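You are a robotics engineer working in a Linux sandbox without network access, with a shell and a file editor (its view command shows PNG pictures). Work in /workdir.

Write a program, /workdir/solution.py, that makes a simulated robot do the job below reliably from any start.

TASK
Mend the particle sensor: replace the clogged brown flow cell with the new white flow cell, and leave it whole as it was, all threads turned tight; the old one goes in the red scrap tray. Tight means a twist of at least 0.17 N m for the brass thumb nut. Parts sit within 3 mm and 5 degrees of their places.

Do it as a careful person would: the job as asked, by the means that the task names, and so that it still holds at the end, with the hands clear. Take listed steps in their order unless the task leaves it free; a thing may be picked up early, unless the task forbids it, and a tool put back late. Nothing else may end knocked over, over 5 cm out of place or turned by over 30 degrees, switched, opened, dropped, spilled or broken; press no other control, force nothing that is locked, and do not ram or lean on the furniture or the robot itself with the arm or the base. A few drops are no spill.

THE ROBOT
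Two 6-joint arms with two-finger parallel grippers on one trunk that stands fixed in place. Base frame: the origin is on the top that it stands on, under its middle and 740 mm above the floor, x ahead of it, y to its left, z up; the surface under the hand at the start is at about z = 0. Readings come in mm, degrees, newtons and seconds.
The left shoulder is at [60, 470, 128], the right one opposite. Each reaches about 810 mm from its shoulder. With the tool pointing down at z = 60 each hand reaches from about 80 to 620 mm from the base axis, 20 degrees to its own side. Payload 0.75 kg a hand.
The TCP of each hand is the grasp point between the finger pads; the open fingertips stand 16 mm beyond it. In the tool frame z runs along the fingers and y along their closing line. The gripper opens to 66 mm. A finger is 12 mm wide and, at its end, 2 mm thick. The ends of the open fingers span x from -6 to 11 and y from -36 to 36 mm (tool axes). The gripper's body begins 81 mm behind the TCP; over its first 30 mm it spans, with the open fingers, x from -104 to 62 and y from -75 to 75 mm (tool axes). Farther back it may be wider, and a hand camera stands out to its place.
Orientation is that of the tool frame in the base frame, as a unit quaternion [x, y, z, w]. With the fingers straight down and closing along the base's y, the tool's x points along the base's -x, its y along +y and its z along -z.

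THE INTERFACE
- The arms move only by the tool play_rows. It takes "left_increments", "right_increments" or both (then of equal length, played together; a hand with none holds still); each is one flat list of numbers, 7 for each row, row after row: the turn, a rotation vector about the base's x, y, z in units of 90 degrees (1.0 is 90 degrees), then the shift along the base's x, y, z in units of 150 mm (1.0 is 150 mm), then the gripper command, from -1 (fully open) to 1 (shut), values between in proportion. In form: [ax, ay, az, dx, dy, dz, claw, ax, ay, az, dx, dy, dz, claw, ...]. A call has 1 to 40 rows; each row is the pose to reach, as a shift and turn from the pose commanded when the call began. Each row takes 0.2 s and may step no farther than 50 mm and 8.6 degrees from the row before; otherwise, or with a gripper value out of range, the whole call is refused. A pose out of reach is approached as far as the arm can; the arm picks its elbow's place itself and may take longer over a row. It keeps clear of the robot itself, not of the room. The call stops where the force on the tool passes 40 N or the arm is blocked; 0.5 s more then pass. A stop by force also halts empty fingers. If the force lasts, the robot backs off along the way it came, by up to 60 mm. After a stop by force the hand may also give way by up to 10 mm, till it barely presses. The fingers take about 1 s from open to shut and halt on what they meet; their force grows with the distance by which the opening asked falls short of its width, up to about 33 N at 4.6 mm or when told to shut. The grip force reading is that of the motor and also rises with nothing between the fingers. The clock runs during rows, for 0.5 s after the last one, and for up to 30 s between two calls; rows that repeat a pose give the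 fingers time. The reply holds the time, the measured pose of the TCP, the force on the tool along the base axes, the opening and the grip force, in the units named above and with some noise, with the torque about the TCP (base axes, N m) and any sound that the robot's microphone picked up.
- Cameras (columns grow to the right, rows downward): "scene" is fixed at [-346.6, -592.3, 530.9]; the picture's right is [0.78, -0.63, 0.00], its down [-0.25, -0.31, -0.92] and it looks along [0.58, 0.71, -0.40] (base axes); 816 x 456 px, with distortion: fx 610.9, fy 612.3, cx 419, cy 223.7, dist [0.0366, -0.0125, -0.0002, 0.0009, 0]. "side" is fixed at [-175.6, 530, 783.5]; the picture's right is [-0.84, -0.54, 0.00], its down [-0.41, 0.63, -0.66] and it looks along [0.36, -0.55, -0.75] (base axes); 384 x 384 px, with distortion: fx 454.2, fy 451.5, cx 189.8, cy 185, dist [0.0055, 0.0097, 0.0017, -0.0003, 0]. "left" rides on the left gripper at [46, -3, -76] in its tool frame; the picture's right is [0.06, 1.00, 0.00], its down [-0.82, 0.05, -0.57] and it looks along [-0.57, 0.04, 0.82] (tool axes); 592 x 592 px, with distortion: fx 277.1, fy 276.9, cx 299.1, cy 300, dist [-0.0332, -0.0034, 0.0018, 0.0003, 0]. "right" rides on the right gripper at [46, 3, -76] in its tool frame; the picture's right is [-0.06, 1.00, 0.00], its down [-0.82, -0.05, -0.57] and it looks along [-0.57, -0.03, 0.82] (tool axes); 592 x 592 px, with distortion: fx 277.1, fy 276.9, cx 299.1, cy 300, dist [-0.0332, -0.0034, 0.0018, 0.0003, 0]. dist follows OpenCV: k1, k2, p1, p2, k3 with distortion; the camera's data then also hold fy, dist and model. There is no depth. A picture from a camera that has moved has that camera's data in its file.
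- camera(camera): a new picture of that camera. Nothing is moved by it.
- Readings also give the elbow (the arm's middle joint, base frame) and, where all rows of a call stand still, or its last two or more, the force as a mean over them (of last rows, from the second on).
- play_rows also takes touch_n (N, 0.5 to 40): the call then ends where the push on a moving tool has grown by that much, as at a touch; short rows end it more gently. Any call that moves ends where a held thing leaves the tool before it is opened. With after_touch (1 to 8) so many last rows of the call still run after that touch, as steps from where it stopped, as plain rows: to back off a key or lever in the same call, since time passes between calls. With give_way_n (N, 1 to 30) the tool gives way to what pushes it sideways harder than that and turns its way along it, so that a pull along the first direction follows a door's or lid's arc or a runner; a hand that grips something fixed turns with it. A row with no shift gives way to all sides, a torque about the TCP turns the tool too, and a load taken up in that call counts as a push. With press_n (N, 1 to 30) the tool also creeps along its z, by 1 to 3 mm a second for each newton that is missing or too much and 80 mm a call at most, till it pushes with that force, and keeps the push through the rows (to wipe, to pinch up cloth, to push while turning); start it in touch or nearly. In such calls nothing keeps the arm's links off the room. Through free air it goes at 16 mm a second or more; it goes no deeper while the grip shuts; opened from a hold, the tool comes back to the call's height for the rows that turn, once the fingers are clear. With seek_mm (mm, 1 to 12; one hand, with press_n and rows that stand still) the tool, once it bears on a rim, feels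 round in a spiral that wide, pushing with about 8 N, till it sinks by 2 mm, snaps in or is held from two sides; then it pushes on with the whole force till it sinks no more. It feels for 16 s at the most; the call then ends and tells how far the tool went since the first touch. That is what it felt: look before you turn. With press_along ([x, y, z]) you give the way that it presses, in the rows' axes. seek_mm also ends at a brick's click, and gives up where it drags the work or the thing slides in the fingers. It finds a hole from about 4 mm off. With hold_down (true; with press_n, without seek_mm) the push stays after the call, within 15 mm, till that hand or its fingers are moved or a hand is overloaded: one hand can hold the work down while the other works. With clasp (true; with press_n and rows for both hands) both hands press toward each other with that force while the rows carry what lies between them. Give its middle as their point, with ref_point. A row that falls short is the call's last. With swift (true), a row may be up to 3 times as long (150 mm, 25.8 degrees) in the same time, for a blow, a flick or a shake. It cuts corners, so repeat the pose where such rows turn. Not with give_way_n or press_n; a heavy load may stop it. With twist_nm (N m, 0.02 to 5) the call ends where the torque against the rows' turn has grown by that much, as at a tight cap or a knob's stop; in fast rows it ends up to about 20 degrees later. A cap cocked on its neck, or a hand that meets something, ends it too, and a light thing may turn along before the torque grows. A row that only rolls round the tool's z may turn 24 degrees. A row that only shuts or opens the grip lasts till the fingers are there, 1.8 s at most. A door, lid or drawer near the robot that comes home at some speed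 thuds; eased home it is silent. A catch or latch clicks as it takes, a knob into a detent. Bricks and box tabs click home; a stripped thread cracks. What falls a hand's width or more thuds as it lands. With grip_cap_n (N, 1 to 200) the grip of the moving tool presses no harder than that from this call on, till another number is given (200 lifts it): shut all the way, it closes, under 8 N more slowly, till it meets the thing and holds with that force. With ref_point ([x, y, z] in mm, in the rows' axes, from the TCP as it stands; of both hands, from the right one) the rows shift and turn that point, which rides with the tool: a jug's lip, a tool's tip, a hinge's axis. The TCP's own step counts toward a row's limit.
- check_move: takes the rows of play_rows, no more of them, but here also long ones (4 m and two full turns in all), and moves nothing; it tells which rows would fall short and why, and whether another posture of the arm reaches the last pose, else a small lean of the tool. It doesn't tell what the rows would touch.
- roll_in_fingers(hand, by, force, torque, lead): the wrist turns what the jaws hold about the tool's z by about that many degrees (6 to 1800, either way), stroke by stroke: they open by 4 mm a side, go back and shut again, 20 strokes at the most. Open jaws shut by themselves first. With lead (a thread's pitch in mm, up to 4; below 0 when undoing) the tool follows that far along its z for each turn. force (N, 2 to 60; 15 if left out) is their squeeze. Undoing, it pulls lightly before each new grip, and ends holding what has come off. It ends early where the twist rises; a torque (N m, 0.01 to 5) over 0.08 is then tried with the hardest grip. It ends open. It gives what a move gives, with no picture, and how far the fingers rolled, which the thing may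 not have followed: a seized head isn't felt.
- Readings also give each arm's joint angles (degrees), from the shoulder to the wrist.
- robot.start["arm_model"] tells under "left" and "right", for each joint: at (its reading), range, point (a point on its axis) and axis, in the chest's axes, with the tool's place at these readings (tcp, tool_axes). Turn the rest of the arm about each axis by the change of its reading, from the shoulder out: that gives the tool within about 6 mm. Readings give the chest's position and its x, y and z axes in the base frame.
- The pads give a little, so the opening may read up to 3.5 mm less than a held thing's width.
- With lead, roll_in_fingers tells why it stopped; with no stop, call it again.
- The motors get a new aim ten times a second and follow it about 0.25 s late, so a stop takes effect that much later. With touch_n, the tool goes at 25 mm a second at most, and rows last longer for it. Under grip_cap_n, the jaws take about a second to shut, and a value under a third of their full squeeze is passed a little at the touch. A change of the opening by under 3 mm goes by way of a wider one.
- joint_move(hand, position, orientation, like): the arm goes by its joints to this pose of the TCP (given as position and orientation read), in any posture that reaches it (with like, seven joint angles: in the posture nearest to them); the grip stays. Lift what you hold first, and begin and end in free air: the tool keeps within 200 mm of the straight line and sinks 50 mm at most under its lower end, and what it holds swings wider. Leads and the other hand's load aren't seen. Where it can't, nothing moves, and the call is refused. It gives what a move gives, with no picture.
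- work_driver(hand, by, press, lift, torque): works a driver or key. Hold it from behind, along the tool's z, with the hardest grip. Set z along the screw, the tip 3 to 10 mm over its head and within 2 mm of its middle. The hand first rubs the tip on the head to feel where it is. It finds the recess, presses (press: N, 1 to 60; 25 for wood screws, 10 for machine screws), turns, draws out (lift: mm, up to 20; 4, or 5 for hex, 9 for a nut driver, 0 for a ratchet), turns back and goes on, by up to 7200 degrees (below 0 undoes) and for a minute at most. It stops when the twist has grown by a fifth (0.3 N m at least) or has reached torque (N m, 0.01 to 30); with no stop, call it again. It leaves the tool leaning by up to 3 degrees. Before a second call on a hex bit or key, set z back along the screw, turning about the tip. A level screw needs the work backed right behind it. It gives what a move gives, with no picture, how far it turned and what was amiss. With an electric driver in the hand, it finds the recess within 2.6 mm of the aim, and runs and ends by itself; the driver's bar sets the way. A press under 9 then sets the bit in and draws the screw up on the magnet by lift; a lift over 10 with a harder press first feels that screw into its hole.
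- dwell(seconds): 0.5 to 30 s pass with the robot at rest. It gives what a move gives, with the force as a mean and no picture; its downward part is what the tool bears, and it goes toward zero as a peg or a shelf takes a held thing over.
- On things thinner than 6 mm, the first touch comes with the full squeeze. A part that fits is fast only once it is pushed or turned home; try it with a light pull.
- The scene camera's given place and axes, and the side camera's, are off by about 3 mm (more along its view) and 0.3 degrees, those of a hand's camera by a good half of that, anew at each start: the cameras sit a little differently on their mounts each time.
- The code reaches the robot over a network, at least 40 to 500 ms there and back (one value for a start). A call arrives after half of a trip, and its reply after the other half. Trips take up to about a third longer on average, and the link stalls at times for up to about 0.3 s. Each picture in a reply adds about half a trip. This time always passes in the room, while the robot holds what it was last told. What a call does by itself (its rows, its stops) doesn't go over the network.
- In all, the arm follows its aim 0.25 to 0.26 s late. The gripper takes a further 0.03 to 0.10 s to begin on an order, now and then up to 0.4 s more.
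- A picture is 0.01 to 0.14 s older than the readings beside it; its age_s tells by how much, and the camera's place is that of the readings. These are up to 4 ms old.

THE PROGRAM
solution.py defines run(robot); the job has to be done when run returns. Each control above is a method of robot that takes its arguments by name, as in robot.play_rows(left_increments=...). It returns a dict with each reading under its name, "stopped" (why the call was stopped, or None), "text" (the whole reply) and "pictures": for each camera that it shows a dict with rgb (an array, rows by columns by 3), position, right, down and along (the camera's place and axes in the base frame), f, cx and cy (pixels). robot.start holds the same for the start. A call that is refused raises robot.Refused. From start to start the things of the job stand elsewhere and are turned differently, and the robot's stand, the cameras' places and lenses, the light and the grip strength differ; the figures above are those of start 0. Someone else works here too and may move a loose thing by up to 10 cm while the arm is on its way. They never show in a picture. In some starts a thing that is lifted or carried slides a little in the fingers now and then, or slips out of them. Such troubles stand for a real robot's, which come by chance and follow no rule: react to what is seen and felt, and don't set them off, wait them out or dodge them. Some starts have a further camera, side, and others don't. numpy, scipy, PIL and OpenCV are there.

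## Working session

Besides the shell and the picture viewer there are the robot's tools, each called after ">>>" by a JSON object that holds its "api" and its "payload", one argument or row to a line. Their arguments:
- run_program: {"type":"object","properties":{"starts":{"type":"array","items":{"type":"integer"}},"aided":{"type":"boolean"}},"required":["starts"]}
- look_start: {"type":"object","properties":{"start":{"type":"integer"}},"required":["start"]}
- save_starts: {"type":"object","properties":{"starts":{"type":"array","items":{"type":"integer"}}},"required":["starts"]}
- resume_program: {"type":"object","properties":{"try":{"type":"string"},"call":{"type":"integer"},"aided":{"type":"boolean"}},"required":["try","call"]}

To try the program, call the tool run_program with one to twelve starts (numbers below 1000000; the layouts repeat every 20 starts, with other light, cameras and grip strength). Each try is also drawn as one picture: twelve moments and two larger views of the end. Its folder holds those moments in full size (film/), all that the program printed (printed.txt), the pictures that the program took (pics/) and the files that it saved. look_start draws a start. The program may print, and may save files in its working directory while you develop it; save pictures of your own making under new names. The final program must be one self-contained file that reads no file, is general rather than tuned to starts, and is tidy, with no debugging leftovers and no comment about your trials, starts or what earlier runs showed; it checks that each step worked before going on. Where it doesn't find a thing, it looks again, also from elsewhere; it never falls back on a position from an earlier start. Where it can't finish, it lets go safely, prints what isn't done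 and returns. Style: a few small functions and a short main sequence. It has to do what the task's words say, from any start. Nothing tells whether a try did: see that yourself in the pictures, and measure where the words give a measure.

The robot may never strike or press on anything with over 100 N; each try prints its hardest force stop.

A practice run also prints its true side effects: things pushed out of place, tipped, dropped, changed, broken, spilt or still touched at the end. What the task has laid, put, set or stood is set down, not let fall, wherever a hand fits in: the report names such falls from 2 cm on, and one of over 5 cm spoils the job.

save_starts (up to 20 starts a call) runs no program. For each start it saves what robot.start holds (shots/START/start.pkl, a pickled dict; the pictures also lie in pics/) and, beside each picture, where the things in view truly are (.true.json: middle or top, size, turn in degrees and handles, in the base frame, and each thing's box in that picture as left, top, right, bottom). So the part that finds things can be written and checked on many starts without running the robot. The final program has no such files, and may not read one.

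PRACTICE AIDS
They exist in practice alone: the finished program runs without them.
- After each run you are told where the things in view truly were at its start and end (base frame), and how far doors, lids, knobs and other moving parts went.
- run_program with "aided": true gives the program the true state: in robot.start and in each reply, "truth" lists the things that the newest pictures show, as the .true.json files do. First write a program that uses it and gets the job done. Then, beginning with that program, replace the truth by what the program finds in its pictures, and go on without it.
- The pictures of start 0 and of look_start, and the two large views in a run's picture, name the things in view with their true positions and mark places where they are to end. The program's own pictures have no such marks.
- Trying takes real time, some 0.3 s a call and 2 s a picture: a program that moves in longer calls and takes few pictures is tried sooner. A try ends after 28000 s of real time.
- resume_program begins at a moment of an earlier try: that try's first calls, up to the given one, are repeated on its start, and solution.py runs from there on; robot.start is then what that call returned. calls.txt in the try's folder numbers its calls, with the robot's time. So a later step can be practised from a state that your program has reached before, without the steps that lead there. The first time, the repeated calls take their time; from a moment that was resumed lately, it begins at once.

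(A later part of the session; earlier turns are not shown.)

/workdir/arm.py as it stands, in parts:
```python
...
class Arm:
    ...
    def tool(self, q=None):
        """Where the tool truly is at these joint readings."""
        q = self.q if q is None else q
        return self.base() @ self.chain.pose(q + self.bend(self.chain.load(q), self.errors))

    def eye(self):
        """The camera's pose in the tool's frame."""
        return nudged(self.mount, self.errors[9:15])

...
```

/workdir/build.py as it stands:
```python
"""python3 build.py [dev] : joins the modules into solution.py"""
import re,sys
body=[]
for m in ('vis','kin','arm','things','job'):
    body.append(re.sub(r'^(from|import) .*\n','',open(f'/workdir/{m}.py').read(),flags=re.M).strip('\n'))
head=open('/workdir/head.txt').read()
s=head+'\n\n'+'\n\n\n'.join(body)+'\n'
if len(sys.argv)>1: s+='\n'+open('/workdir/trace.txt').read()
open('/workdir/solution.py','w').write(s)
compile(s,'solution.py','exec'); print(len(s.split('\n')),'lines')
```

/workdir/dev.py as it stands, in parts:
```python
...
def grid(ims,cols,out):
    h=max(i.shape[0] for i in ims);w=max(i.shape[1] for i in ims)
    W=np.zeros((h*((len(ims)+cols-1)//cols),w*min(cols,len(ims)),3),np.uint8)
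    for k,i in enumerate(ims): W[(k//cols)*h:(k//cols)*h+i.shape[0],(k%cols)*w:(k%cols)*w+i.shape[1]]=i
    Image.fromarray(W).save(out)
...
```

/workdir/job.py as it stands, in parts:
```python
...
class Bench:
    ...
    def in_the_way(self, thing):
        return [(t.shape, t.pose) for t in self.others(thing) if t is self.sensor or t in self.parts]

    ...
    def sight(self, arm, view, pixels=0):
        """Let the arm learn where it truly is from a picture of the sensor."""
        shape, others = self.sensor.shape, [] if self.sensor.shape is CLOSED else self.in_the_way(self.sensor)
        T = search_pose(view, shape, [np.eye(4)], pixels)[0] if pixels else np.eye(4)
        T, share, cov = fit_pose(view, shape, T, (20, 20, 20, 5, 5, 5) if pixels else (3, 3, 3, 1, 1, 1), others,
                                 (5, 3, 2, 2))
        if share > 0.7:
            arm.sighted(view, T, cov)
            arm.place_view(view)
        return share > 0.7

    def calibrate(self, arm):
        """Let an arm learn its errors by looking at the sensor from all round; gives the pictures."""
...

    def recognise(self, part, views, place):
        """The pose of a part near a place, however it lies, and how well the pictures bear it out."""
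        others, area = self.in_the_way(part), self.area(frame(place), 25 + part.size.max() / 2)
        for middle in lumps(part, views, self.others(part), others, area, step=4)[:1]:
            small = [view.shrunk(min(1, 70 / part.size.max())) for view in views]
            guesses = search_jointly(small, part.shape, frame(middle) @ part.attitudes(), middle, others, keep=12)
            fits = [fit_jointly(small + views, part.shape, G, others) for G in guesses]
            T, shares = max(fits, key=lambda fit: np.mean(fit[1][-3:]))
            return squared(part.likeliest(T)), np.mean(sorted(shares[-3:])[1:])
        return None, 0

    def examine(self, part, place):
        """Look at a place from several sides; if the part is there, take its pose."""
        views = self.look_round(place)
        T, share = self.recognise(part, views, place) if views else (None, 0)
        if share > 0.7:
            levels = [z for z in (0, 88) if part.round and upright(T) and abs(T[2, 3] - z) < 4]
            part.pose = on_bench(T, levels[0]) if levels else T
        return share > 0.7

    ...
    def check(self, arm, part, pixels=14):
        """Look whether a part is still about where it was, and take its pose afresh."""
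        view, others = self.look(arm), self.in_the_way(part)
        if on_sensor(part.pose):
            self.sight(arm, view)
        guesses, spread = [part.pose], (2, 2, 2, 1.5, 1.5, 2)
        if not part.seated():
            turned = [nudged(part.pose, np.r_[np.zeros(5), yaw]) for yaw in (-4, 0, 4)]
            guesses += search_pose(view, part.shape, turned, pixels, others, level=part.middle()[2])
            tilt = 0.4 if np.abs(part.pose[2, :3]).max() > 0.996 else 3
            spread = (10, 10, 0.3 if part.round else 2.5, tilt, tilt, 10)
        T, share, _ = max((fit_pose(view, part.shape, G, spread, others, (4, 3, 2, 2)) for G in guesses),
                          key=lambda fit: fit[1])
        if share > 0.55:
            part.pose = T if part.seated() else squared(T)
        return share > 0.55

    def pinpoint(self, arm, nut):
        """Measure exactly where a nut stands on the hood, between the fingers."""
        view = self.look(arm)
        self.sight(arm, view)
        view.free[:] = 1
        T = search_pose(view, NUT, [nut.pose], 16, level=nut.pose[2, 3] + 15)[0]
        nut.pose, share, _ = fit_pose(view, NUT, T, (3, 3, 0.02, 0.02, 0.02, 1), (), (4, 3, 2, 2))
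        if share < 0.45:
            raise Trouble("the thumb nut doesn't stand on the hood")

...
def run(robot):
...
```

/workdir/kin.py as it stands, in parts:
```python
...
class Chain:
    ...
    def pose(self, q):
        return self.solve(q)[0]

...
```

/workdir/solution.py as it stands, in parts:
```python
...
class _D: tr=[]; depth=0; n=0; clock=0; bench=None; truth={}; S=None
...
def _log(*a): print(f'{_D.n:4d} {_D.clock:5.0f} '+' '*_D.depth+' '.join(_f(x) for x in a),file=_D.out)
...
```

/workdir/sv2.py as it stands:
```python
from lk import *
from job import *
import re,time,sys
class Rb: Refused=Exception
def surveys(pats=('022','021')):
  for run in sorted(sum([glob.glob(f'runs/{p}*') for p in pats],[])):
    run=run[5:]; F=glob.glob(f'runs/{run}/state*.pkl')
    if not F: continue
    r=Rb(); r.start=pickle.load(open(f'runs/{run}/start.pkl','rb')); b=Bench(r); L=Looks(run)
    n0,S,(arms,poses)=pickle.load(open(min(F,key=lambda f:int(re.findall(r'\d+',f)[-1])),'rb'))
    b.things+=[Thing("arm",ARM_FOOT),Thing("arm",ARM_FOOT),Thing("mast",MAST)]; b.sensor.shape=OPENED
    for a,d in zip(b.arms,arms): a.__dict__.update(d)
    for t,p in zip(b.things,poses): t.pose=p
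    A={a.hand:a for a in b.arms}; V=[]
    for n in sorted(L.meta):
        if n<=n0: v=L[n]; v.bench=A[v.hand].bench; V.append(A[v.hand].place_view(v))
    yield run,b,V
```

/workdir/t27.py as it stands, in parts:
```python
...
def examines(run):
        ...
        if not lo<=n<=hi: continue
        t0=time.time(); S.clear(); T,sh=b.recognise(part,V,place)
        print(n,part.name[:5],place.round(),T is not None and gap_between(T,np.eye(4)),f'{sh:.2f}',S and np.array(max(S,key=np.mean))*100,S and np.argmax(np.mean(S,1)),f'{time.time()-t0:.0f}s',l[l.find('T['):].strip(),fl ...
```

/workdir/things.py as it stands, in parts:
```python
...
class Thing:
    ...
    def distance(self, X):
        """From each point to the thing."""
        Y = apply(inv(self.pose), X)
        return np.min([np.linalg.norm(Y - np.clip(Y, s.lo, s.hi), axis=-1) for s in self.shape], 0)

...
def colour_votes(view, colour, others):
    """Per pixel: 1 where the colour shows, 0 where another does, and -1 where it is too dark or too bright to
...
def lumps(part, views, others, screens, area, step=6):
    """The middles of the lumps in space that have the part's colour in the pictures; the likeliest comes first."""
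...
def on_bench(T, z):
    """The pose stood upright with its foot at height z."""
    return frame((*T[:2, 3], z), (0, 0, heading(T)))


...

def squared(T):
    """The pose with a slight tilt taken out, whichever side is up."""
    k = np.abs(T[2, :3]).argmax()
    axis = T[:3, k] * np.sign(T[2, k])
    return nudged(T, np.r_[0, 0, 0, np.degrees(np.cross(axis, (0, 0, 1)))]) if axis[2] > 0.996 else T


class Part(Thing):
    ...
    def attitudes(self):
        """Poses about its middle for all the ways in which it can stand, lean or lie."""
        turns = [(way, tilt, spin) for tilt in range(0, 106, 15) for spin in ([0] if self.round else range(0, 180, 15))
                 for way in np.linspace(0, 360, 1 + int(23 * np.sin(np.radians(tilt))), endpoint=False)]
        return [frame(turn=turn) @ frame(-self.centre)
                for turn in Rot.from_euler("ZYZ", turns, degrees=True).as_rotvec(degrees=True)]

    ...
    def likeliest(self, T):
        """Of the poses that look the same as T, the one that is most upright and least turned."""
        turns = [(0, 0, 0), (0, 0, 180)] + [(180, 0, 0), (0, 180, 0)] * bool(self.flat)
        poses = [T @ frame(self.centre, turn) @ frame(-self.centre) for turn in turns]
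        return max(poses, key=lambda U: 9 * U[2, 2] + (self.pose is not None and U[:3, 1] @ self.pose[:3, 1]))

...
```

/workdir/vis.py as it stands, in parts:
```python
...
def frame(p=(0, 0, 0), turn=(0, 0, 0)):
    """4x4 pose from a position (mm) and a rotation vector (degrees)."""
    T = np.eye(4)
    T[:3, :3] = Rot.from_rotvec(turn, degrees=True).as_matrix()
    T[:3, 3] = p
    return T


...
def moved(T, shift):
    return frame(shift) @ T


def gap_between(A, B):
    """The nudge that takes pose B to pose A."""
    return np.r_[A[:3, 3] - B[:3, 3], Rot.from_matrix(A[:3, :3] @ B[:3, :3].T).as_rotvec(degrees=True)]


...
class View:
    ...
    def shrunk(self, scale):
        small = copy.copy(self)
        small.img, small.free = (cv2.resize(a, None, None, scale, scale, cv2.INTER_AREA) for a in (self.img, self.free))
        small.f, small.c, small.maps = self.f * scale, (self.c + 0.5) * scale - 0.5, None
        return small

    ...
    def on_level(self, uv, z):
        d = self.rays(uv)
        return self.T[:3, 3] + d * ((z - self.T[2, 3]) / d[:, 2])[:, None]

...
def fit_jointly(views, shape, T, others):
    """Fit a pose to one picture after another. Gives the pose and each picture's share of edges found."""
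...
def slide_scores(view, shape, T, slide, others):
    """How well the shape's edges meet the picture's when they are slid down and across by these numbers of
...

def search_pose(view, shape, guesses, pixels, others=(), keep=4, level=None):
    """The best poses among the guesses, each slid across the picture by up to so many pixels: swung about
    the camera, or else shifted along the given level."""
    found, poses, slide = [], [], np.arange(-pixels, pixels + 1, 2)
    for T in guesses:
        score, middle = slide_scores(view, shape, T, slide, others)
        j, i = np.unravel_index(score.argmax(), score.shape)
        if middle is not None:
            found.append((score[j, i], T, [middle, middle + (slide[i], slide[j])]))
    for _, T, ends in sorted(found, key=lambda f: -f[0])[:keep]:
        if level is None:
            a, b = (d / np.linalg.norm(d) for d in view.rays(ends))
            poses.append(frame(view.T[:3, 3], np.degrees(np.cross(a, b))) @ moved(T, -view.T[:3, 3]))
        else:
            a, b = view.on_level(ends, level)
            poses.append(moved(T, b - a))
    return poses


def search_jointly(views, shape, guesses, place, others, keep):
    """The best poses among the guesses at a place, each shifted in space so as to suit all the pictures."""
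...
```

```bash
cd /workdir && cat > t28.py <<'EOF'
from t27 import *
import cProfile,pstats
for n,b,part,V,place,l in examines('023_start1'):
    if n!=361: continue
    others, area = b.in_the_way(part), b.area(frame(place), 25 + part.size.max() / 2)
    print(lumps(part, V, b.others(part), others, area, step=4))
    ims=[]
    for v in V:
        m=colour_votes(v,'white',[])[1:-1,1:-1]; im=v.rgb.copy(); im[m>0]=(255,0,0); im[m<0]//=2; ims.append(im[100:500,100:500])
    grid(ims,3,'v/m.png')
    sl=np.arange(-20,21,2)
    print([slide_scores(v,part.shape,frame((0,0,18)),sl,others)[0][9:12,9:12].max() for v in V])
    print(fit_jointly(V+V,part.shape,frame((0,0,18)),others))
    T=frame((-1.9,-31.7,56.4),(-70.3,63,63.7)); print([slide_scores(v,part.shape,T,sl,others)[0][9:12,9:12].max() for v in V])
    cProfile.run('[slide_scores(V[0],part.shape,frame((0,0,18)),sl,others) for _ in range(300)]','/tmp/p'); pstats.Stats('/tmp/p').sort_stats('cumtime').print_stats(12)
EOF
python3 t28.py | cut -c1-150
```

```text
[array([-0.62,  0.81, 57.4 ])]
[np.float64(0.33308473863518745), np.float64(0.35424867489737544), np.float64(0.35673839786101386)]
(array([[ 1.  ,  0.  , -0.01,  0.41],
       [-0.  ,  1.  , -0.  , -0.13],
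       [ 0.01,  0.  ,  1.  , 17.47],
       [ 0.  ,  0.  ,  0.  ,  1.  ]]), [0.7395608838429601, 0.6711612079752673, 0.7734980259612808, 0.7520154909541807, 0.7208493529913625, 0.77352375
[np.float64(0.28315949032055804), np.float64(0.22388555411481395), np.float64(0.2107952379578819)]
Tue Dec 22 06:41:32 2026    /tmp/p

         590703 function calls in 3.070 seconds

   Ordered by: cumulative time
   List reduced from 109 to 12 due to restriction <12>

   ncalls  tottime  percall  cumtime  percall filename:lineno(function)
        1    0.000    0.000    3.070    3.070 {built-in method builtins.exec}
        1    0.006    0.006    3.070    3.070 <string>:1(<module>)
      300    0.219    0.001    3.030    0.010 /workdir/vis.py:272(slide_scores)
      300    0.289    0.001    2.465    0.008 /workdir/vis.py:189(visible_edges)
      300    0.180    0.001    0.536    0.002 /workdir/vis.py:51(edges)
     2400    0.194    0.000    0.383    0.000 /workdir/vis.py:129(hides)
      300    0.060    0.000    0.311    0.001 /workdir/vis.py:114(edges)
    24900    0.284    0.000    0.301    0.000 /workdir/vis.py:22(apply)
      900    0.062    0.000    0.259    0.000 /workdir/vis.py:91(round)
      900    0.144    0.000    0.253    0.000 /workdir/vis.py:158(project)
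     3000    0.150    0.000    0.228    0.000 /workdir/vis.py:75(hides)
```

View /workdir/v/m.png

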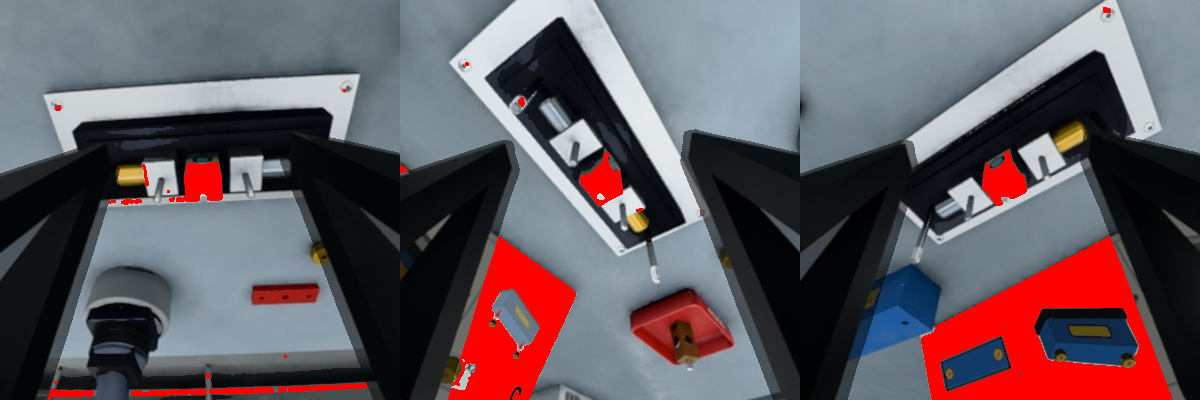

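```bash
cd /workdir && cat > t28.py <<'EOF'
from t27 import *
np.set_printoptions(precision=1)
for n,b,part,V,place,l in examines('023_start1'):
    if n!=361: continue
    others=b.in_the_way(part); middle=np.array([-0.62,  0.81, 57.4 ])
    print([(t.name,t.pose[:3,3]) for t in b.others(part)])
    for oth in (others,()):
        t0=time.time(); G=search_jointly(V,part.shape,frame(middle)@part.attitudes(),middle,oth,8); print(time.time()-t0)
        for T in G:
            U,sh=fit_jointly(V+V,part.shape,T,others); print(gap_between(T,np.eye(4)),gap_between(U,np.eye(4)),np.array(sh)*100)
EOF
python3 t28.py | cut -c1-250
```

```text
[('sensor', array([0., 0., 0.])), ('scrap tray', array([ 54.3, 291.1,   0. ])), ('leaflet', array([157.3, -53.3,   0. ])), ('thumb nut', array([-132.5, -123. ,   -4.3])), ('thumb nut', array([-52.3, 189.4,  -0.5])), ('hood', array([  91.1, -262.2,   
43.617655515670776
[  3.4 -30.2  61.4 -61.5 -80.2 -80.2] [ -1.8 -31.6  56.3 -65.2 -72.6 -76.5] [52.1 51.6 51.3 49.7 50.6 52.3]
[  1.4 -28.2  61.4 -69.3  69.3  69.3] [ -2.7 -30.1  54.2 -76.4  67.3  65.9] [52.4 44.5 30.4 50.1 49.5 31.8]
[  1.4  23.9  61.4  69.3  69.3 -69.3] [  0.2  24.4  56.8  77.7  68.2 -66. ] [54.  43.1 44.6 50.6 48.4 32.8]
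[   1.4  -32.2   67.4  -41.8 -100.8 -100.8] [  -2.7  -31.5   59.4  -43.4  -98.2 -102.1] [49.2 43.2 36.8 49.  44.6 45.3]
[  3.4 -30.2  65.4 -52.4 -90.7 -90.7] [   7.6  -30.3   71.4  -46.8 -101.1  -87. ] [45.1 44.  39.2 42.1 44.3 37.2]
[  3.4  25.9  63.4  75.7  58.1 -58.1] [ -0.7  26.7  56.9  75.2  58.4 -57.7] [53.8 36.6 44.  51.8 43.7 49. ]
[  1.4  21.9  65.4  84.9  35.2 -35.2] [  8.5  23.   74.7  84.9  35.3 -35.5] [55.1 45.5 25.5 54.5 45.2 27.5]
[  3.4  29.9  65.4  80.9  46.7 -46.7] [  3.1  32.8  62.9  76.2  48.9 -48.4] [54.  38.6 41.8 50.2 41.  41.2]
27.696730613708496
[  3.4 -30.2  61.4 -61.5 -80.2 -80.2] [ -1.8 -31.6  56.3 -65.2 -72.6 -76.5] [52.1 51.6 51.3 49.7 50.6 52.3]
[   1.4  -32.2   67.4  -41.8 -100.8 -100.8] [  -2.7  -31.5   59.4  -43.4  -98.2 -102.1] [49.2 43.2 36.8 49.  44.6 45.3]
[  3.4 -30.2  65.4 -52.4 -90.7 -90.7] [   7.6  -30.3   71.4  -46.8 -101.1  -87. ] [45.1 44.  39.2 42.1 44.3 37.2]
[  1.4 -28.2  61.4 -69.3  69.3  69.3] [ -2.7 -30.1  54.2 -76.4  67.3  65.9] [52.4 44.5 30.4 50.1 49.5 31.8]
[  1.4  21.9  65.4  84.9  35.2 -35.2] [  8.5  23.   74.7  84.9  35.3 -35.5] [55.1 45.5 25.5 54.5 45.2 27.5]
[  1.4  23.9  61.4  69.3  69.3 -69.3] [  0.2  24.4  56.8  77.7  68.2 -66. ] [54.  43.1 44.6 50.6 48.4 32.8]
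[  3.4  29.9  65.4  80.9  46.7 -46.7] [  3.1  32.8  62.9  76.2  48.9 -48.4] [54.  38.6 41.8 50.2 41.  41.2]
[  3.4  25.9  63.4  75.7  58.1 -58.1] [ -0.7  26.7  56.9  75.2  58.4 -57.7] [53.8 36.6 44.  51.8 43.7 49. ]
```

```bash
cd /workdir && python3 - <<'EOF'
s=open('job.py').read()
a=s.index('    def recognise('); b=s.index('    def examine(')
s=s[:a]+'''    def recognise(self, part, views, place):
        """The pose of a part near a place, and how well the pictures bear it out. It is sought standing or
        lying level, and then also leaning, if there is something to lean on."""
        others, area = self.in_the_way(part), self.area(frame(place), 25 + part.size.max() / 2)
        small, best = [view.shrunk(min(1, 70 / part.size.max())) for view in views], (0, None)
        for middle in lumps(part, views, self.others(part), others, area, step=4)[:1]:
            beside = min(t.distance(middle) for t in self.others(part)) < 0.7 * part.size.max()
            for leaning in (False, True)[:1 + beside]:
                guesses = [moved(T, middle) for T in part.attitudes() if level(T) != leaning]
                for screens, keep in (((), 60), (others, 8)):
                    guesses = search_jointly(small, part.shape, guesses, middle, screens, keep)
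                fits = [fit_jointly(small + views, part.shape, G, others) for G in guesses]
                best = max([best] + [(np.average(sorted(shares[-3:]), weights=(1, 2, 2)), T) for T, shares in fits],
                           key=lambda fit: fit[0])
                if best[0] > 0.8:
                    break
        return best

'''+s[b:]
s=s.replace('''        T, share = self.recognise(part, views, place) if views else (None, 0)
        if share > 0.7:
            levels''','''        share, T = self.recognise(part, views, place) if views else (0, None)
        if share > 0.64:
            T = squared(part.likeliest(T))
            levels''').replace("return share > 0.7\n\n    def locate","return share > 0.64\n\n    def locate")
s=s.replace("tilt = 0.4 if np.abs(part.pose[2, :3]).max() > 0.996 else 3","tilt = 0.4 if level(part.pose) else 3")
s=s.replace("levels = [z","grounds = [z").replace("on_bench(T, levels[0]) if levels else T","on_bench(T, grounds[0]) if grounds else T")
open('job.py','w').write(s)
s=open('things.py').read()
s=s.replace('''def squared(T):''','''def level(T):
    """Whether a side is up, whichever it is."""
    return np.abs(T[2, :3]).max() > 0.996


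def squared(T):''')
s=s.replace("if axis[2] > 0.996 else T","if level(T) else T")
open('things.py','w').write(s)
s=open('vis.py').read()
s=s.replace("keep=4, level=None","keep=4, height=None").replace("if level is None","if height is None").replace("view.on_level(ends, level)","view.on_level(ends, height)").replace("shifted along the given level","shifted level at the given height")
open('vis.py','w').write(s)
s=open('job.py').read()
s=s.replace("level=part.middle()[2]","height=part.middle()[2]").replace("level=nut.pose","height=nut.pose")
open('job.py','w').write(s)
s=open('t27.py').read()
s=s.replace("T,sh=b.recognise","sh,T=b.recognise")
open('t27.py','w').write(s)
EOF
grep -n "level" job.py things.py vis.py | cut -c1-140
(timeout 560 python3 t27.py 023_start1 0 480 > /tmp/a.txt 2>&1 &) ; timeout 560 python3 t27.py 023_start1 600 760 > /tmp/b.txt 2>&1; sleep 20; cat /tmp/a.txt /tmp/b.txt | cut -c1-170
```

```text
job.py:190:        lying level, and then also leaning, if there is something to lean on."""
job.py:196:                guesses = [moved(T, middle) for T in part.attitudes() if level(T) != leaning]
job.py:237:            tilt = 0.4 if level(part.pose) else 3
things.py:131:def level(T):
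things.py:140:    return nudged(T, np.r_[0, 0, 0, np.degrees(np.cross(axis, (0, 0, 1)))]) if level(T) else T
things.py:187:        """Ways to set it on level ground, each with a cost: upright, or else on a side if it has fallen."""
vis.py:174:    def on_level(self, uv, z):
vis.py:286:    the camera, or else shifted level at the given height."""
vis.py:298:            a, b = view.on_level(ends, height)
48 white [ -44. -214.   31.] [ -43.4 -210.2   -0.6   -0.4    0.3  118.5] 0.94 [91.9 92.8 97.5] 0 7s T[-43, -210]z0y-62t0
110 thumb [-106. -115.   13.] [-106.1 -114.2    0.1    1.2    1.8   -0.5] 0.88 [86.6 87.8 87.7] 0 4s T[0, 74]z88y0t0 T[-105, -115]z0y43t0
259 keepe [-208.  -95.   17.] [-206.9  -94.6    0.4    0.2    0.3   -0.2] 1.00 [100. 100. 100.] 0 7s T[-207, -95]z0y0t0
324 brown [ 56. 290.  49.] [ 55.6 290.    4.2  -0.   -0.1  35.3] 0.93 [91.8 90.3 95.8] 4 6s T[55, 291]z4y35t0
361 white [-1.  0. 57.] [ 0.4 -0.1 17.5  0.2 -0.3 -0.2] 0.75 [75.2 71.6 77.7] 0 43s T[0, 0]z18y0t0
378 white [300. 322.  82.] [ 333.4  362.5   30.1    5.1 -125.9 -123.3] 0.45 [22.8 50.9 49.8] 0 7s T[0, 0]z18y0t0
386 white [299. 373.  82.] [327.2 430.6  27.3  89.7   6.6   2. ] 0.47 [16.  65.9 44.2] 0 8s T[0, 0]z18y0t0
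422 white [-268.  -48.   91.] False 0.00 [] [] 0s T[0, 0]z18y0t0
435 white [-268.  399.  122.] False 0.00 [] [] 0s T[0, 0]z18y0t0
611 white [-1.  1. 57.] [ 0.6 -0.3 17.4 -0.2 -0.5 -0. ] 0.76 [76.2 67.  80.6] 0 41s T[0, 0]z18y0t0
628 white [296. 321.  87.] [328.3 411.   25.2  90.2   3.9   3.8] 0.50 [22.4 49.2 63.9] 6 6s T[0, 0]z18y0t0
637 white [306. 386.  77.] [328.4 427.2  27.2  89.8   4.2   3.7] 0.45 [16.5 73.3 31.9] 1 8s T[0, 0]z18y0t0
645 white [277. 295.  96.] False 0.00 [] [] 0s T[0, 0]z18y0t0
674 white [249. 570. 128.] False 0.00 [] [] 0s T[0, 0]z18y0t0
693 white [-267.  402.  123.] False 0.00 [] [] 0s T[0, 0]z18y0t0
701 white [-269.  331.  123.] False 0.00 [] [] 0s T[0, 0]z18y0t0
740 white [-1.  0. 57.] [ 0.5 -0.2 17.2 -0.1 -0.5  0. ] 0.78 [81.7 64.8 81.2] 0 39s T[0, 0]z18y0t0
757 white [201. 494. 124.] False 0.00 [] [] 0s T[0, 0]z18y0t0
```

```bash
cd /workdir && python3 - <<'EOF'
t=open('trace.txt').read()
t=t.replace("_D.clock>4000","_D.clock>1900 or _D.troubles>5")
t=t.replace("class _D: tr=[];","class _D: troubles=0; tr=[];")
t=t.replace("e.told=1; _log(","e.told=1; _D.troubles+=1+2*('to be seen' in str(e)); _log(")
t=t.replace("_D.move+=1;","_D.move+=1; _D.troubles=0;")
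t=t.replace("_log('DROP',part,a.tool()@part.held)","_log('DROP',part,a.tool()@part.held,'row',_D.rows-len(aims)+n,'of call',n,len(aims))")
open('trace.txt','w').write(t)
import json,random
random.seed(3)
combos=[(0,4,5),(1,3,5),(2,4,8),(3,5,6),(4,5,7),(0,5,9),(1,4,6),(3,5,8),(4,6,7),(2,5,9),(4,5,8),(3,5,6)]
starts=[2,3,4,5,6,7,8,9,10,11,12,13]
d={str(s):{str(m):random.randint(17,31) if m in (0,1,2,3,4) else random.randint(13,27) for m in c} for s,c in zip(starts,combos)}
json.dump(d,open('drops.json','w')); print(d)
EOF
python3 build.py dev
```

```text
{'2': {'0': 20, '4': 26, '5': 21}, '3': {'1': 19, '3': 22, '5': 27}, '4': {'2': 26, '4': 24, '8': 23}, '5': {'3': 26, '5': 14, '6': 22}, '6': {'4': 17, '5': 27, '7': 26}, '7': {'0': 24, '5': 17, '9': 21}, '8': {'1': 20, '4': 20, '6': 24}, '9': {'3': 24, '5': 21, '8': 26}, '10': {'4': 25, '6': 20, '7': 19}, '11': {'2': 27, '5': 26, '9': 15}, '12': {'4': 20, '5': 23, '8': 15}, '13': {'3': 30, '5': 27, '6': 21}}
1621 lines
```

>>> {"api": "run_program", "payload": {
  "starts": [2,3,4,5,6,7,8,9,10,11,12,13],
  "aided": true
}}

```text
start 2: the program ran to its end; ended at 855 s after 286 calls; force stops 0; side effects: none; picture: runs/024_start2/film.png
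truly, at the start (base frame, mm): white flow cell middle [237.0, -207.0, 31.0], turned 85.0 degrees; blue sensor hood middle [245.0, -50.0, 59.0], turned -90.0 degrees; brass thumb nut middle [245.0, 24.0, 95.0], turned -90.0 degrees; brass thumb nut middle [245.0, -124.0, 95.0], turned -90.0 degrees; scrap top [126.0, 197.0, 4.0], turned -65.0 degrees; sensor leaflet middle [490.0, -4.0, 133.0], turned -92.0 degrees; red scrap tray middle [126.0, 197.0, 14.0], turned -65.0 degrees
truly, at the end (base frame, mm): white flow cell middle [237.0, -207.0, 31.0], turned 85.0 degrees; blue sensor hood middle [245.0, -50.0, 59.0], turned -90.0 degrees; brass thumb nut middle [245.0, 24.0, 96.0], turned -90.0 degrees; brass thumb nut middle [172.0, -152.0, 8.0], turned 40.0 degrees; scrap top [126.0, 197.0, 4.0], turned -65.0 degrees; red scrap tray middle [126.0, 197.0, 14.0], turned -65.0 degrees
the thumb nut slipped from the fingers; trying again
no hand gets at the thumb nut; trying again
no hand gets at the thumb nut; trying again
no hand gets at the thumb nut; trying again
no hand gets at the thumb nut; trying again
no hand gets at the thumb nut; trying again
no hand gets at the thumb nut; trying again
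no hand gets at the thumb nut; trying again
no hand gets at the thumb nut; trying again
no hand gets at the thumb nut; trying again
Stopped: the thumb nut couldn't be moved. Not done: take off the thumb nut, take off the thumb nut, take off the hood, take off the keeper bar, scrap the brown flow cell, put in the white flow cell, put in the keeper bar, put in the hood, tighten the thumb nut, tighten the thumb nut

start 3: the program ran to its end; ended at 1289 s after 588 calls; force stops 0; side effects: none; picture: runs/024_start3/film.png
truly, at the start (base frame, mm): white flow cell middle [99.0, -118.0, 31.0], turned 162.0 degrees; blue sensor hood middle [295.0, -100.0, 59.0], turned -90.0 degrees; brass thumb nut middle [295.0, -26.0, 95.0], turned -90.0 degrees; brass thumb nut middle [295.0, -174.0, 95.0], turned -90.0 degrees; scrap top [312.0, 148.0, 4.0], turned -78.0 degrees; sensor leaflet middle [528.0, -118.0, 133.0], turned -94.0 degrees; sealed swab carton middle [655.0, 350.0, 28.0], turned -85.0 degrees; red scrap tray middle [312.0, 148.0, 14.0], turned -78.0 degrees
truly, at the end (base frame, mm): white flow cell middle [156.0, -123.0, 12.0], turned -90.0 degrees; red keeper bar middle [169.0, 93.0, 5.0], turned -135.0 degrees; blue sensor hood middle [94.0, -252.0, 29.0], turned 1.0 degrees; brass thumb nut middle [169.0, -11.0, 8.0], turned 134.0 degrees; brass thumb nut middle [289.0, -328.0, 8.0], turned -166.0 degrees; clogged brown flow cell middle [315.0, 141.0, 35.0], turned -45.0 degrees; scrap top [312.0, 148.0, 4.0], turned -78.0 degrees; red scrap tray middle [312.0, 148.0, 14.0], turned -78.0 degrees
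the thumb nut slipped from the fingers; trying again
the keeper bar slipped from the fingers; trying again
the white flow cell slipped from the fingers; trying again
solution.py:799: RuntimeWarning: invalid value encountered in arcsin
  across = frame(self.middle(), (0, 0, np.degrees(np.arctan2(-x, y)))) @ frame(turn=(np.degrees(np.arcsin(z)), 0, 0))
Stopped: the white flow cell couldn't be moved. Not done: put in the white flow cell, put in the keeper bar, put in the hood, tighten the thumb nut, tighten the thumb nut

start 4: the program ran to its end; ended at 1143 s after 382 calls; force stops 0; side effects: ps hood is still touched; picture: runs/024_start4/film.png
truly, at the start (base frame, mm): white flow cell middle [38.0, -251.0, 31.0], turned 166.0 degrees; blue sensor hood middle [145.0, -50.0, 59.0], turned -90.0 degrees; brass thumb nut middle [145.0, 24.0, 95.0], turned -90.0 degrees; brass thumb nut middle [145.0, -124.0, 95.0], turned -90.0 degrees; scrap top [112.0, 286.0, 4.0], turned -70.0 degrees; sensor leaflet middle [394.0, -177.0, 133.0], turned -80.0 degrees; red scrap tray middle [112.0, 286.0, 14.0], turned -70.0 degrees; sealed swab carton middle [505.0, 400.0, 28.0], turned -85.0 degrees
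truly, at the end (base frame, mm): white flow cell middle [38.0, -251.0, 31.0], turned 166.0 degrees; red keeper bar middle [145.0, -50.0, 74.0], turned -90.0 degrees; blue sensor hood middle [89.0, 21.0, 42.0], turned -93.0 degrees; brass thumb nut middle [191.0, 133.0, 8.0], turned 61.0 degrees; brass thumb nut middle [158.0, -240.0, 8.0], turned 166.0 degrees; clogged brown flow cell middle [145.0, -50.0, 49.0], turned -90.0 degrees; scrap top [112.0, 286.0, 4.0], turned -70.0 degrees; red scrap tray middle [112.0, 286.0, 14.0], turned -70.0 degrees; sensor leaflet middle [394.0, -177.0, 133.0], turned -80.0 degrees; sealed swab carton middle [505.0, 400.0, 28.0], turned -85.0 degrees
the hood slipped from the fingers; trying again
no hand gets at the hood; trying again
no hand gets at the hood; trying again
no hand gets at the hood; trying again
no hand gets at the hood; trying again
no hand gets at the hood; trying again
no hand gets at the hood; trying again
no hand gets at the hood; trying again
no hand gets at the hood; trying again
no hand gets at the hood; trying again
Stopped: the hood couldn't be moved. Not done: take off the hood, take off the keeper bar, scrap the brown flow cell, put in the white flow cell, put in the keeper bar, put in the hood, tighten the thumb nut, tighten the thumb nut

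start 5: the program ran to its end; ended at 1397 s after 648 calls; force stops 0; side effects: none; picture: runs/024_start5/film.png
truly, at the start (base frame, mm): white flow cell middle [224.0, -309.0, 31.0], turned 141.0 degrees; blue sensor hood middle [245.0, -100.0, 59.0], turned -90.0 degrees; brass thumb nut middle [245.0, -26.0, 95.0], turned -90.0 degrees; brass thumb nut middle [245.0, -174.0, 95.0], turned -90.0 degrees; scrap top [131.0, 192.0, 4.0], turned -52.0 degrees; red scrap tray middle [131.0, 192.0, 14.0], turned -52.0 degrees; sensor leaflet middle [558.0, -178.0, 133.0], turned -87.0 degrees
truly, at the end (base frame, mm): white flow cell middle [245.0, -100.0, 49.0], turned 90.0 degrees; blue sensor hood middle [245.0, -99.0, 59.0], turned -90.0 degrees; brass thumb nut middle [245.0, -26.0, 95.0], turned 36.0 degrees; brass thumb nut middle [245.0, -174.0, 95.0], turned 26.0 degrees; clogged brown flow cell middle [123.0, 187.0, 35.0], turned -86.0 degrees; scrap top [131.0, 192.0, 4.0], turned -52.0 degrees; red scrap tray middle [131.0, 192.0, 14.0], turned -52.0 degrees; sensor leaflet middle [558.0, -178.0, 133.0], turned -87.0 degrees
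the keeper bar slipped from the fingers; trying again
the white flow cell slipped from the fingers; trying again
the keeper bar slipped from the fingers; trying again
The sensor is mended.

start 6: the program ran to its end; ended at 1233 s after 612 calls; force stops 0; side effects: none; picture: runs/024_start6/film.png
truly, at the start (base frame, mm): white flow cell middle [82.0, -194.0, 31.0], turned -38.0 degrees; blue sensor hood middle [145.0, 0.0, 59.0], turned -90.0 degrees; brass thumb nut middle [145.0, 74.0, 95.0], turned -90.0 degrees; brass thumb nut middle [145.0, -74.0, 95.0], turned -90.0 degrees; scrap top [46.0, 259.0, 4.0], turned -116.0 degrees; sensor leaflet middle [354.0, -87.0, 133.0], turned -97.0 degrees; red scrap tray middle [46.0, 259.0, 14.0], turned -116.0 degrees; sealed swab carton middle [505.0, 450.0, 28.0], turned -85.0 degrees
truly, at the end (base frame, mm): white flow cell middle [145.0, 0.0, 49.0], turned 90.0 degrees; blue sensor hood middle [145.0, 0.0, 59.0], turned -90.0 degrees; brass thumb nut middle [145.0, 74.0, 95.0], turned 27.0 degrees; brass thumb nut middle [145.0, -74.0, 95.0], turned 15.0 degrees; clogged brown flow cell middle [40.0, 264.0, 35.0], turned -85.0 degrees; scrap top [46.0, 258.0, 4.0], turned -116.0 degrees; red scrap tray middle [46.0, 258.0, 14.0], turned -116.0 degrees; sensor leaflet middle [354.0, -87.0, 133.0], turned -97.0 degrees; sealed swab carton middle [505.0, 450.0, 28.0], turned -85.0 degrees
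the brown flow cell slipped from the fingers; trying again
the white flow cell slipped from the fingers; trying again
the hood slipped from the fingers; trying again
The sensor is mended.

start 7: the program did not end by itself; ended at 108 s after 42 calls; force stops 0; side effects: none; picture: runs/024_start7/film.png
truly, at the start (base frame, mm): white flow cell middle [174.0, -282.0, 31.0], turned 31.0 degrees; blue sensor hood middle [245.0, 50.0, 59.0], turned -90.0 degrees; brass thumb nut middle [245.0, 124.0, 95.0], turned -90.0 degrees; brass thumb nut middle [245.0, -24.0, 95.0], turned -90.0 degrees; scrap top [253.0, 314.0, 4.0], turned -113.0 degrees; sensor leaflet middle [507.0, 63.0, 133.0], turned -80.0 degrees; red scrap tray middle [253.0, 314.0, 14.0], turned -113.0 degrees
truly, at the end (base frame, mm): white flow cell middle [174.0, -282.0, 31.0], turned 31.0 degrees; blue sensor hood middle [245.0, 50.0, 59.0], turned -90.0 degrees; brass thumb nut middle [245.0, 124.0, 95.0], turned -90.0 degrees; brass thumb nut middle [245.0, -24.0, 95.0], turned -90.0 degrees; scrap top [253.0, 314.0, 4.0], turned -113.0 degrees; red scrap tray middle [253.0, 314.0, 14.0], turned -113.0 degrees; sensor leaflet middle [507.0, 63.0, 133.0], turned -80.0 degrees

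start 8: the program crashed; ended at 792 s after 306 calls; force stops 0; side effects: none; picture: runs/024_start8/film.png
truly, at the start (base frame, mm): white flow cell middle [323.0, -52.0, 31.0], turned -30.0 degrees; blue sensor hood middle [195.0, 0.0, 59.0], turned -90.0 degrees; brass thumb nut middle [195.0, 74.0, 95.0], turned -90.0 degrees; brass thumb nut middle [195.0, -74.0, 95.0], turned -90.0 degrees; scrap top [106.0, 201.0, 4.0], turned -70.0 degrees; sensor leaflet middle [479.0, 62.0, 133.0], turned -92.0 degrees; red scrap tray middle [106.0, 201.0, 14.0], turned -70.0 degrees; sealed swab carton middle [555.0, 450.0, 28.0], turned -85.0 degrees
truly, at the end (base frame, mm): white flow cell middle [323.0, -52.0, 31.0], turned -30.0 degrees; blue sensor hood middle [195.0, 0.0, 59.0], turned -90.0 degrees; brass thumb nut middle [508.0, 388.0, 12.0], turned -174.0 degrees; brass thumb nut middle [197.0, -192.0, 8.0], turned 179.0 degrees; scrap top [106.0, 201.0, 4.0], turned -70.0 degrees; red scrap tray middle [106.0, 201.0, 14.0], turned -70.0 degrees; sensor leaflet middle [479.0, 62.0, 133.0], turned -92.0 degrees
the thumb nut slipped from the fingers; trying again
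the thumb nut isn't to be seen; trying again
the thumb nut isn't to be seen; trying again
Traceback (most recent call last):
  File "solution.py", line 1618, in run
    try: _run(_Robot(robot)) if robot.start.get('clock',0)<1 else _resume(robot)
         ~~~~^^^^^^^^^^^^^^^
  File "solution.py", line 1485, in run
    move(bench, *steps[0][1:])
    ~~~~^^^^^^^^^^^^^^^^^^^^^^
  File "solution.py", line 1535, in g
    try: r=f(*a,**k)
           ~^^^^^^^^
  File "solution.py", line 1456, in move
    for lost in free_hands(bench) if troubled else ():
                ~~~~~~~~~~^^^^^^^
  File "solution.py", line 1535, in g
    try: r=f(*a,**k)
           ~^^^^^^^^
  File "solution.py", line 1445, in free_hands
    arm.settle()
    ~~~~~~~~~~^^
  File "solution.py", line 608, in settle
    self.take(self.robot.joint_move(hand=self.hand, position=self.aim[:3, 3].tolist(),
              ~~~~~~~~~~~~~~~~~~~~~^^^^^^^^^^^^^^^^^^^^^^^^^^^^^^^^^^^^^^^^^^^^^^^^^^^
  File "solution.py", line 1509, in g
    if _D.clock>1900 or _D.troubles>5: raise SystemError('dev clock cap')
                                       ^^^^^^^^^^^^^^^^^^^^^^^^^^^^^^^^^^
SystemError: dev clock cap

start 9: the program ran to its end; ended at 70 s after 28 calls; force stops 0; side effects: none; picture: runs/024_start9/film.png
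truly, at the start (base frame, mm): white flow cell middle [160.0, -88.0, 31.0], turned 14.0 degrees; blue sensor hood middle [145.0, 50.0, 59.0], turned -90.0 degrees; brass thumb nut middle [145.0, 124.0, 95.0], turned -90.0 degrees; brass thumb nut middle [145.0, -24.0, 95.0], turned -90.0 degrees; scrap top [283.0, 350.0, 4.0], turned -128.0 degrees; red scrap tray middle [283.0, 350.0, 14.0], turned -128.0 degrees; sealed swab carton middle [505.0, 500.0, 28.0], turned -85.0 degrees
truly, at the end (base frame, mm): white flow cell middle [160.0, -88.0, 31.0], turned 14.0 degrees; blue sensor hood middle [145.0, 50.0, 59.0], turned -90.0 degrees; brass thumb nut middle [145.0, 124.0, 95.0], turned -90.0 degrees; brass thumb nut middle [145.0, -24.0, 95.0], turned -90.0 degrees; scrap top [283.0, 350.0, 4.0], turned -128.0 degrees; red scrap tray middle [283.0, 350.0, 14.0], turned -128.0 degrees; sensor leaflet middle [337.0, -59.0, 133.0], turned -91.0 degrees; sealed swab carton middle [505.0, 500.0, 28.0], turned -85.0 degrees
Stopped: the left arm didn't get to [-45.  40. 150.]: None. Not done: take off the thumb nut, take off the thumb nut, take off the hood, take off the keeper bar, scrap the brown flow cell, put in the white flow cell, put in the keeper bar, put in the hood, tighten the thumb nut, tighten the thumb nut

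start 10: the program ran to its end; ended at 1120 s after 419 calls; force stops 1, the hardest at 44 N; side effects: ps clogged was dropped, not set down; picture: runs/024_start10/film.png
truly, at the start (base frame, mm): white flow cell middle [158.0, 48.0, 31.0], turned -179.0 degrees; blue sensor hood middle [145.0, -100.0, 59.0], turned -90.0 degrees; brass thumb nut middle [145.0, -26.0, 95.0], turned -90.0 degrees; brass thumb nut middle [145.0, -174.0, 95.0], turned -90.0 degrees; scrap top [163.0, 195.0, 4.0], turned -74.0 degrees; sensor leaflet middle [436.0, -34.0, 133.0], turned -92.0 degrees; red scrap tray middle [163.0, 195.0, 14.0], turned -74.0 degrees; sealed swab carton middle [505.0, 350.0, 28.0], turned -85.0 degrees
truly, at the end (base frame, mm): white flow cell middle [158.0, 48.0, 31.0], turned -179.0 degrees; red keeper bar middle [24.0, -194.0, 5.0], turned -89.0 degrees; blue sensor hood middle [249.0, -357.0, 29.0], turned -89.0 degrees; brass thumb nut middle [264.0, -42.0, 8.0], turned -105.0 degrees; brass thumb nut middle [38.0, -271.0, 8.0], turned -59.0 degrees; clogged brown flow cell middle [59.0, -105.0, 13.0], turned -73.0 degrees; scrap top [163.0, 195.0, 4.0], turned -74.0 degrees; red scrap tray middle [163.0, 195.0, 14.0], turned -74.0 degrees; sealed swab carton middle [505.0, 350.0, 28.0], turned -85.0 degrees; sensor leaflet middle [436.0, -34.0, 133.0], turned -92.0 degrees
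the brown flow cell slipped from the fingers; trying again
no hand gets at the brown flow cell; trying again
no hand gets at the brown flow cell; trying again
no hand gets at the brown flow cell; trying again
no hand gets at the brown flow cell; trying again
no hand gets at the brown flow cell; trying again
no hand gets at the brown flow cell; trying again
no hand gets at the brown flow cell; trying again
no hand gets at the brown flow cell; trying again
no hand gets at the brown flow cell; trying again
Stopped: the brown flow cell couldn't be moved. Not done: scrap the brown flow cell, put in the white flow cell, put in the keeper bar, put in the hood, tighten the thumb nut, tighten the thumb nut

start 11: the program crashed; ended at 853 s after 325 calls; force stops 0; side effects: ps hood is still touched; picture: runs/024_start11/film.png
truly, at the start (base frame, mm): white flow cell middle [150.0, -211.0, 31.0], turned -123.0 degrees; blue sensor hood middle [145.0, -50.0, 59.0], turned -90.0 degrees; brass thumb nut middle [145.0, 24.0, 95.0], turned -90.0 degrees; brass thumb nut middle [145.0, -124.0, 95.0], turned -90.0 degrees; scrap top [139.0, 170.0, 4.0], turned -98.0 degrees; sensor leaflet middle [389.0, -147.0, 133.0], turned -98.0 degrees; red scrap tray middle [139.0, 170.0, 14.0], turned -98.0 degrees
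truly, at the end (base frame, mm): white flow cell middle [150.0, -211.0, 31.0], turned -123.0 degrees; red keeper bar middle [145.0, -50.0, 73.0], turned -90.0 degrees; blue sensor hood middle [67.0, 52.0, 45.0], turned -72.0 degrees; brass thumb nut middle [265.0, 140.0, 8.0], turned -164.0 degrees; brass thumb nut middle [18.0, -168.0, 8.0], turned -8.0 degrees; clogged brown flow cell middle [145.0, -50.0, 49.0], turned -90.0 degrees; scrap top [144.0, 173.0, 4.0], turned -97.0 degrees; red scrap tray middle [144.0, 173.0, 14.0], turned -97.0 degrees; sensor leaflet middle [389.0, -147.0, 133.0], turned -98.0 degrees; sealed swab carton middle [505.0, 400.0, 28.0], turned -85.0 degrees
the hood slipped from the fingers; trying again
the hood isn't to be seen; trying again
the hood isn't to be seen; trying again
Traceback (most recent call last):
  File "solution.py", line 1618, in run
    try: _run(_Robot(robot)) if robot.start.get('clock',0)<1 else _resume(robot)
         ~~~~^^^^^^^^^^^^^^^
  File "solution.py", line 1485, in run
    move(bench, *steps[0][1:])
    ~~~~^^^^^^^^^^^^^^^^^^^^^^
  File "solution.py", line 1535, in g
    try: r=f(*a,**k)
           ~^^^^^^^^
  File "solution.py", line 1456, in move
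    for lost in free_hands(bench) if troubled else ():
                ~~~~~~~~~~^^^^^^^
  File "solution.py", line 1535, in g
    try: r=f(*a,**k)
           ~^^^^^^^^
  File "solution.py", line 1445, in free_hands
    arm.settle()
    ~~~~~~~~~~^^
  File "solution.py", line 608, in settle
    self.take(self.robot.joint_move(hand=self.hand, position=self.aim[:3, 3].tolist(),
              ~~~~~~~~~~~~~~~~~~~~~^^^^^^^^^^^^^^^^^^^^^^^^^^^^^^^^^^^^^^^^^^^^^^^^^^^
  File "solution.py", line 1509, in g
    if _D.clock>1900 or _D.troubles>5: raise SystemError('dev clock cap')
                                       ^^^^^^^^^^^^^^^^^^^^^^^^^^^^^^^^^^
SystemError: dev clock cap

start 12: the program ran to its end; ended at 1015 s after 409 calls; force stops 0; side effects: ps clogged was dropped, not set down; picture: runs/024_start12/film.png
truly, at the start (base frame, mm): white flow cell middle [114.0, -281.0, 31.0], turned -123.0 degrees; blue sensor hood middle [245.0, -50.0, 59.0], turned -90.0 degrees; brass thumb nut middle [245.0, 24.0, 95.0], turned -90.0 degrees; brass thumb nut middle [245.0, -124.0, 95.0], turned -90.0 degrees; scrap top [258.0, 274.0, 4.0], turned -78.0 degrees; sensor leaflet middle [470.0, 14.0, 133.0], turned -94.0 degrees; red scrap tray middle [258.0, 274.0, 14.0], turned -78.0 degrees
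truly, at the end (base frame, mm): white flow cell middle [114.0, -281.0, 31.0], turned -123.0 degrees; red keeper bar middle [102.0, -138.0, 5.0], turned -46.0 degrees; blue sensor hood middle [-18.0, -196.0, 29.0], turned -92.0 degrees; brass thumb nut middle [246.0, 144.0, 8.0], turned -46.0 degrees; brass thumb nut middle [234.0, -278.0, 8.0], turned -169.0 degrees; clogged brown flow cell middle [338.0, -105.0, 10.0], turned -6.0 degrees; scrap top [258.0, 274.0, 4.0], turned -78.0 degrees; red scrap tray middle [258.0, 274.0, 14.0], turned -78.0 degrees
the brown flow cell slipped from the fingers; trying again
no hand gets at the brown flow cell; trying again
no hand gets at the brown flow cell; trying again
no hand gets at the brown flow cell; trying again
solution.py:799: RuntimeWarning: invalid value encountered in arcsin
  across = frame(self.middle(), (0, 0, np.degrees(np.arctan2(-x, y)))) @ frame(turn=(np.degrees(np.arcsin(z)), 0, 0))
no hand gets at the brown flow cell; trying again
no hand gets at the brown flow cell; trying again
no hand gets at the brown flow cell; trying again
no hand gets at the brown flow cell; trying again
no hand gets at the brown flow cell; trying again
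no hand gets at the brown flow cell; trying again
Stopped: the brown flow cell couldn't be moved. Not done: scrap the brown flow cell, put in the white flow cell, put in the keeper bar, put in the hood, tighten the thumb nut, tighten the thumb nut

start 13: the program ran to its end; ended at 1300 s after 341 calls; force stops 0; side effects: none; picture: runs/024_start13/film.png
truly, at the start (base frame, mm): white flow cell middle [101.0, -162.0, 31.0], turned 120.0 degrees; blue sensor hood middle [145.0, 50.0, 59.0], turned -90.0 degrees; brass thumb nut middle [145.0, 124.0, 95.0], turned -90.0 degrees; brass thumb nut middle [145.0, -24.0, 95.0], turned -90.0 degrees; scrap top [281.0, 371.0, 4.0], turned -115.0 degrees; sensor leaflet middle [429.0, 35.0, 133.0], turned -87.0 degrees; red scrap tray middle [281.0, 371.0, 14.0], turned -115.0 degrees; sealed swab carton middle [505.0, 500.0, 28.0], turned -85.0 degrees
truly, at the end (base frame, mm): white flow cell middle [101.0, -162.0, 31.0], turned 120.0 degrees; blue sensor hood middle [145.0, 50.0, 59.0], turned -90.0 degrees; brass thumb nut middle [151.0, 274.0, 8.0], turned 30.0 degrees; brass thumb nut middle [220.0, -138.0, 8.0], turned -150.0 degrees; scrap top [281.0, 371.0, 4.0], turned -115.0 degrees; red scrap tray middle [281.0, 371.0, 14.0], turned -115.0 degrees; sealed swab carton middle [505.0, 500.0, 28.0], turned -85.0 degrees; sensor leaflet middle [429.0, 35.0, 133.0], turned -87.0 degrees
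the thumb nut slipped from the fingers; trying again
no hand gets at the thumb nut; trying again
no hand gets at the thumb nut; trying again
no hand gets at the thumb nut; trying again
no hand gets at the thumb nut; trying again
no hand gets at the thumb nut; trying again
no hand gets at the thumb nut; trying again
no hand gets at the thumb nut; trying again
no hand gets at the thumb nut; trying again
no hand gets at the thumb nut; trying again
Stopped: the thumb nut couldn't be moved. Not done: take off the thumb nut, take off the hood, take off the keeper bar, scrap the brown flow cell, put in the white flow cell, put in the keeper bar, put in the hood, tighten the thumb nut, tighten the thumb nut
```

```bash
cd /workdir; python3 summ.py 024 520; for s in 7 9; do echo == $s; tail -8 runs/024_start$s/log.txt | cut -c1-220; done; cat runs/024_start7/printed.txt | tail -5
```

```text
2 |th136 R DROP94 [95 the thumb nut slipped from the fingers] loc xT loc xT loc xT loc xT loc xT loc xT loc xT loc xT loc xT loc xT [281 the thumb nut couldn't be moved]
== 7
  36    92 sighted: R [-0.9 0.7 0.5 0. 0.1 0. ] 0.86
  37    97 go: R tool[-45. -40. 150.]y-0 off [-0.4 -0.1 0.7 0.1 -0.1 -0.1] 
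  38    97 sighted: R [0.4 0.5 0.4 -0.1 -0.2 -0. ] 0.79
  39   103 go: R tool[-60. -170. 150.]y70 off [0.4 -0.1 -0.2 -0.2 -0.1 0.1] 
  40   103 sighted: R [-0.8 0.1 0.5 0. 0. -0.1] 0.88
  41   108 go: R tool[0. -120. 200.]y90 off [-0.1 -0.6 -1. -0.3 0.2 -0.2] 
  42   108 sighted: R [0.6 -0.3 0.2 -0.1 0. -0. ] 0.92
  42   108 calibrate: [0.7 0.5 -0.9 -0. -1. 3.6 -0. 0.2 -0. 1.5 0.5 0.6 0.2 -0. 0. 243.1 52.7 0. -0. 0. 0.8]
== 9
  22    57 spot_sensor: False [69.3 -9.1 0. 0. 0. -0. ]
  23    61 !! left hand out of reach, approached as far as the arm can: row 3 (row 3: the arm would meet the robot's body; short by 5.0 mm and 6.0 degrees)
  23    61 TROUBLE in go the left arm didn't get to [-45.  40. 150.]: None
  23    61 free_hands 
  26    64  go: L tool[-40.1 69.2 160. ]y-42 off [0. 0. 0. 0. 0. 0.] 
  27    66 go: L tool[-40.1 69.2 160. ]y-42 off [-0. 0.2 0. 0. -0. -0. ] 
  28    70 go: L tool[100.7 359.1 250. ]y-60 off [0.4 -1.3 -0.1 0. 0. 0.2] 
  28    70 END cpu 21.18Traceback (most recent call last):
  File "/workdir/summ.py", line 9, in <module>
    elif w[2]=='plan:' and len(w)>3 and 'lean' in l: m=re.search(r'\((.).*?y(-?\d+) lean(\d+)',l); out.append(m[1]+(f"~{m[3]}" if m[3]!='0' else ''))
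                                                                                                              ~^^^
TypeError: 'NoneType' object is not subscriptable
```

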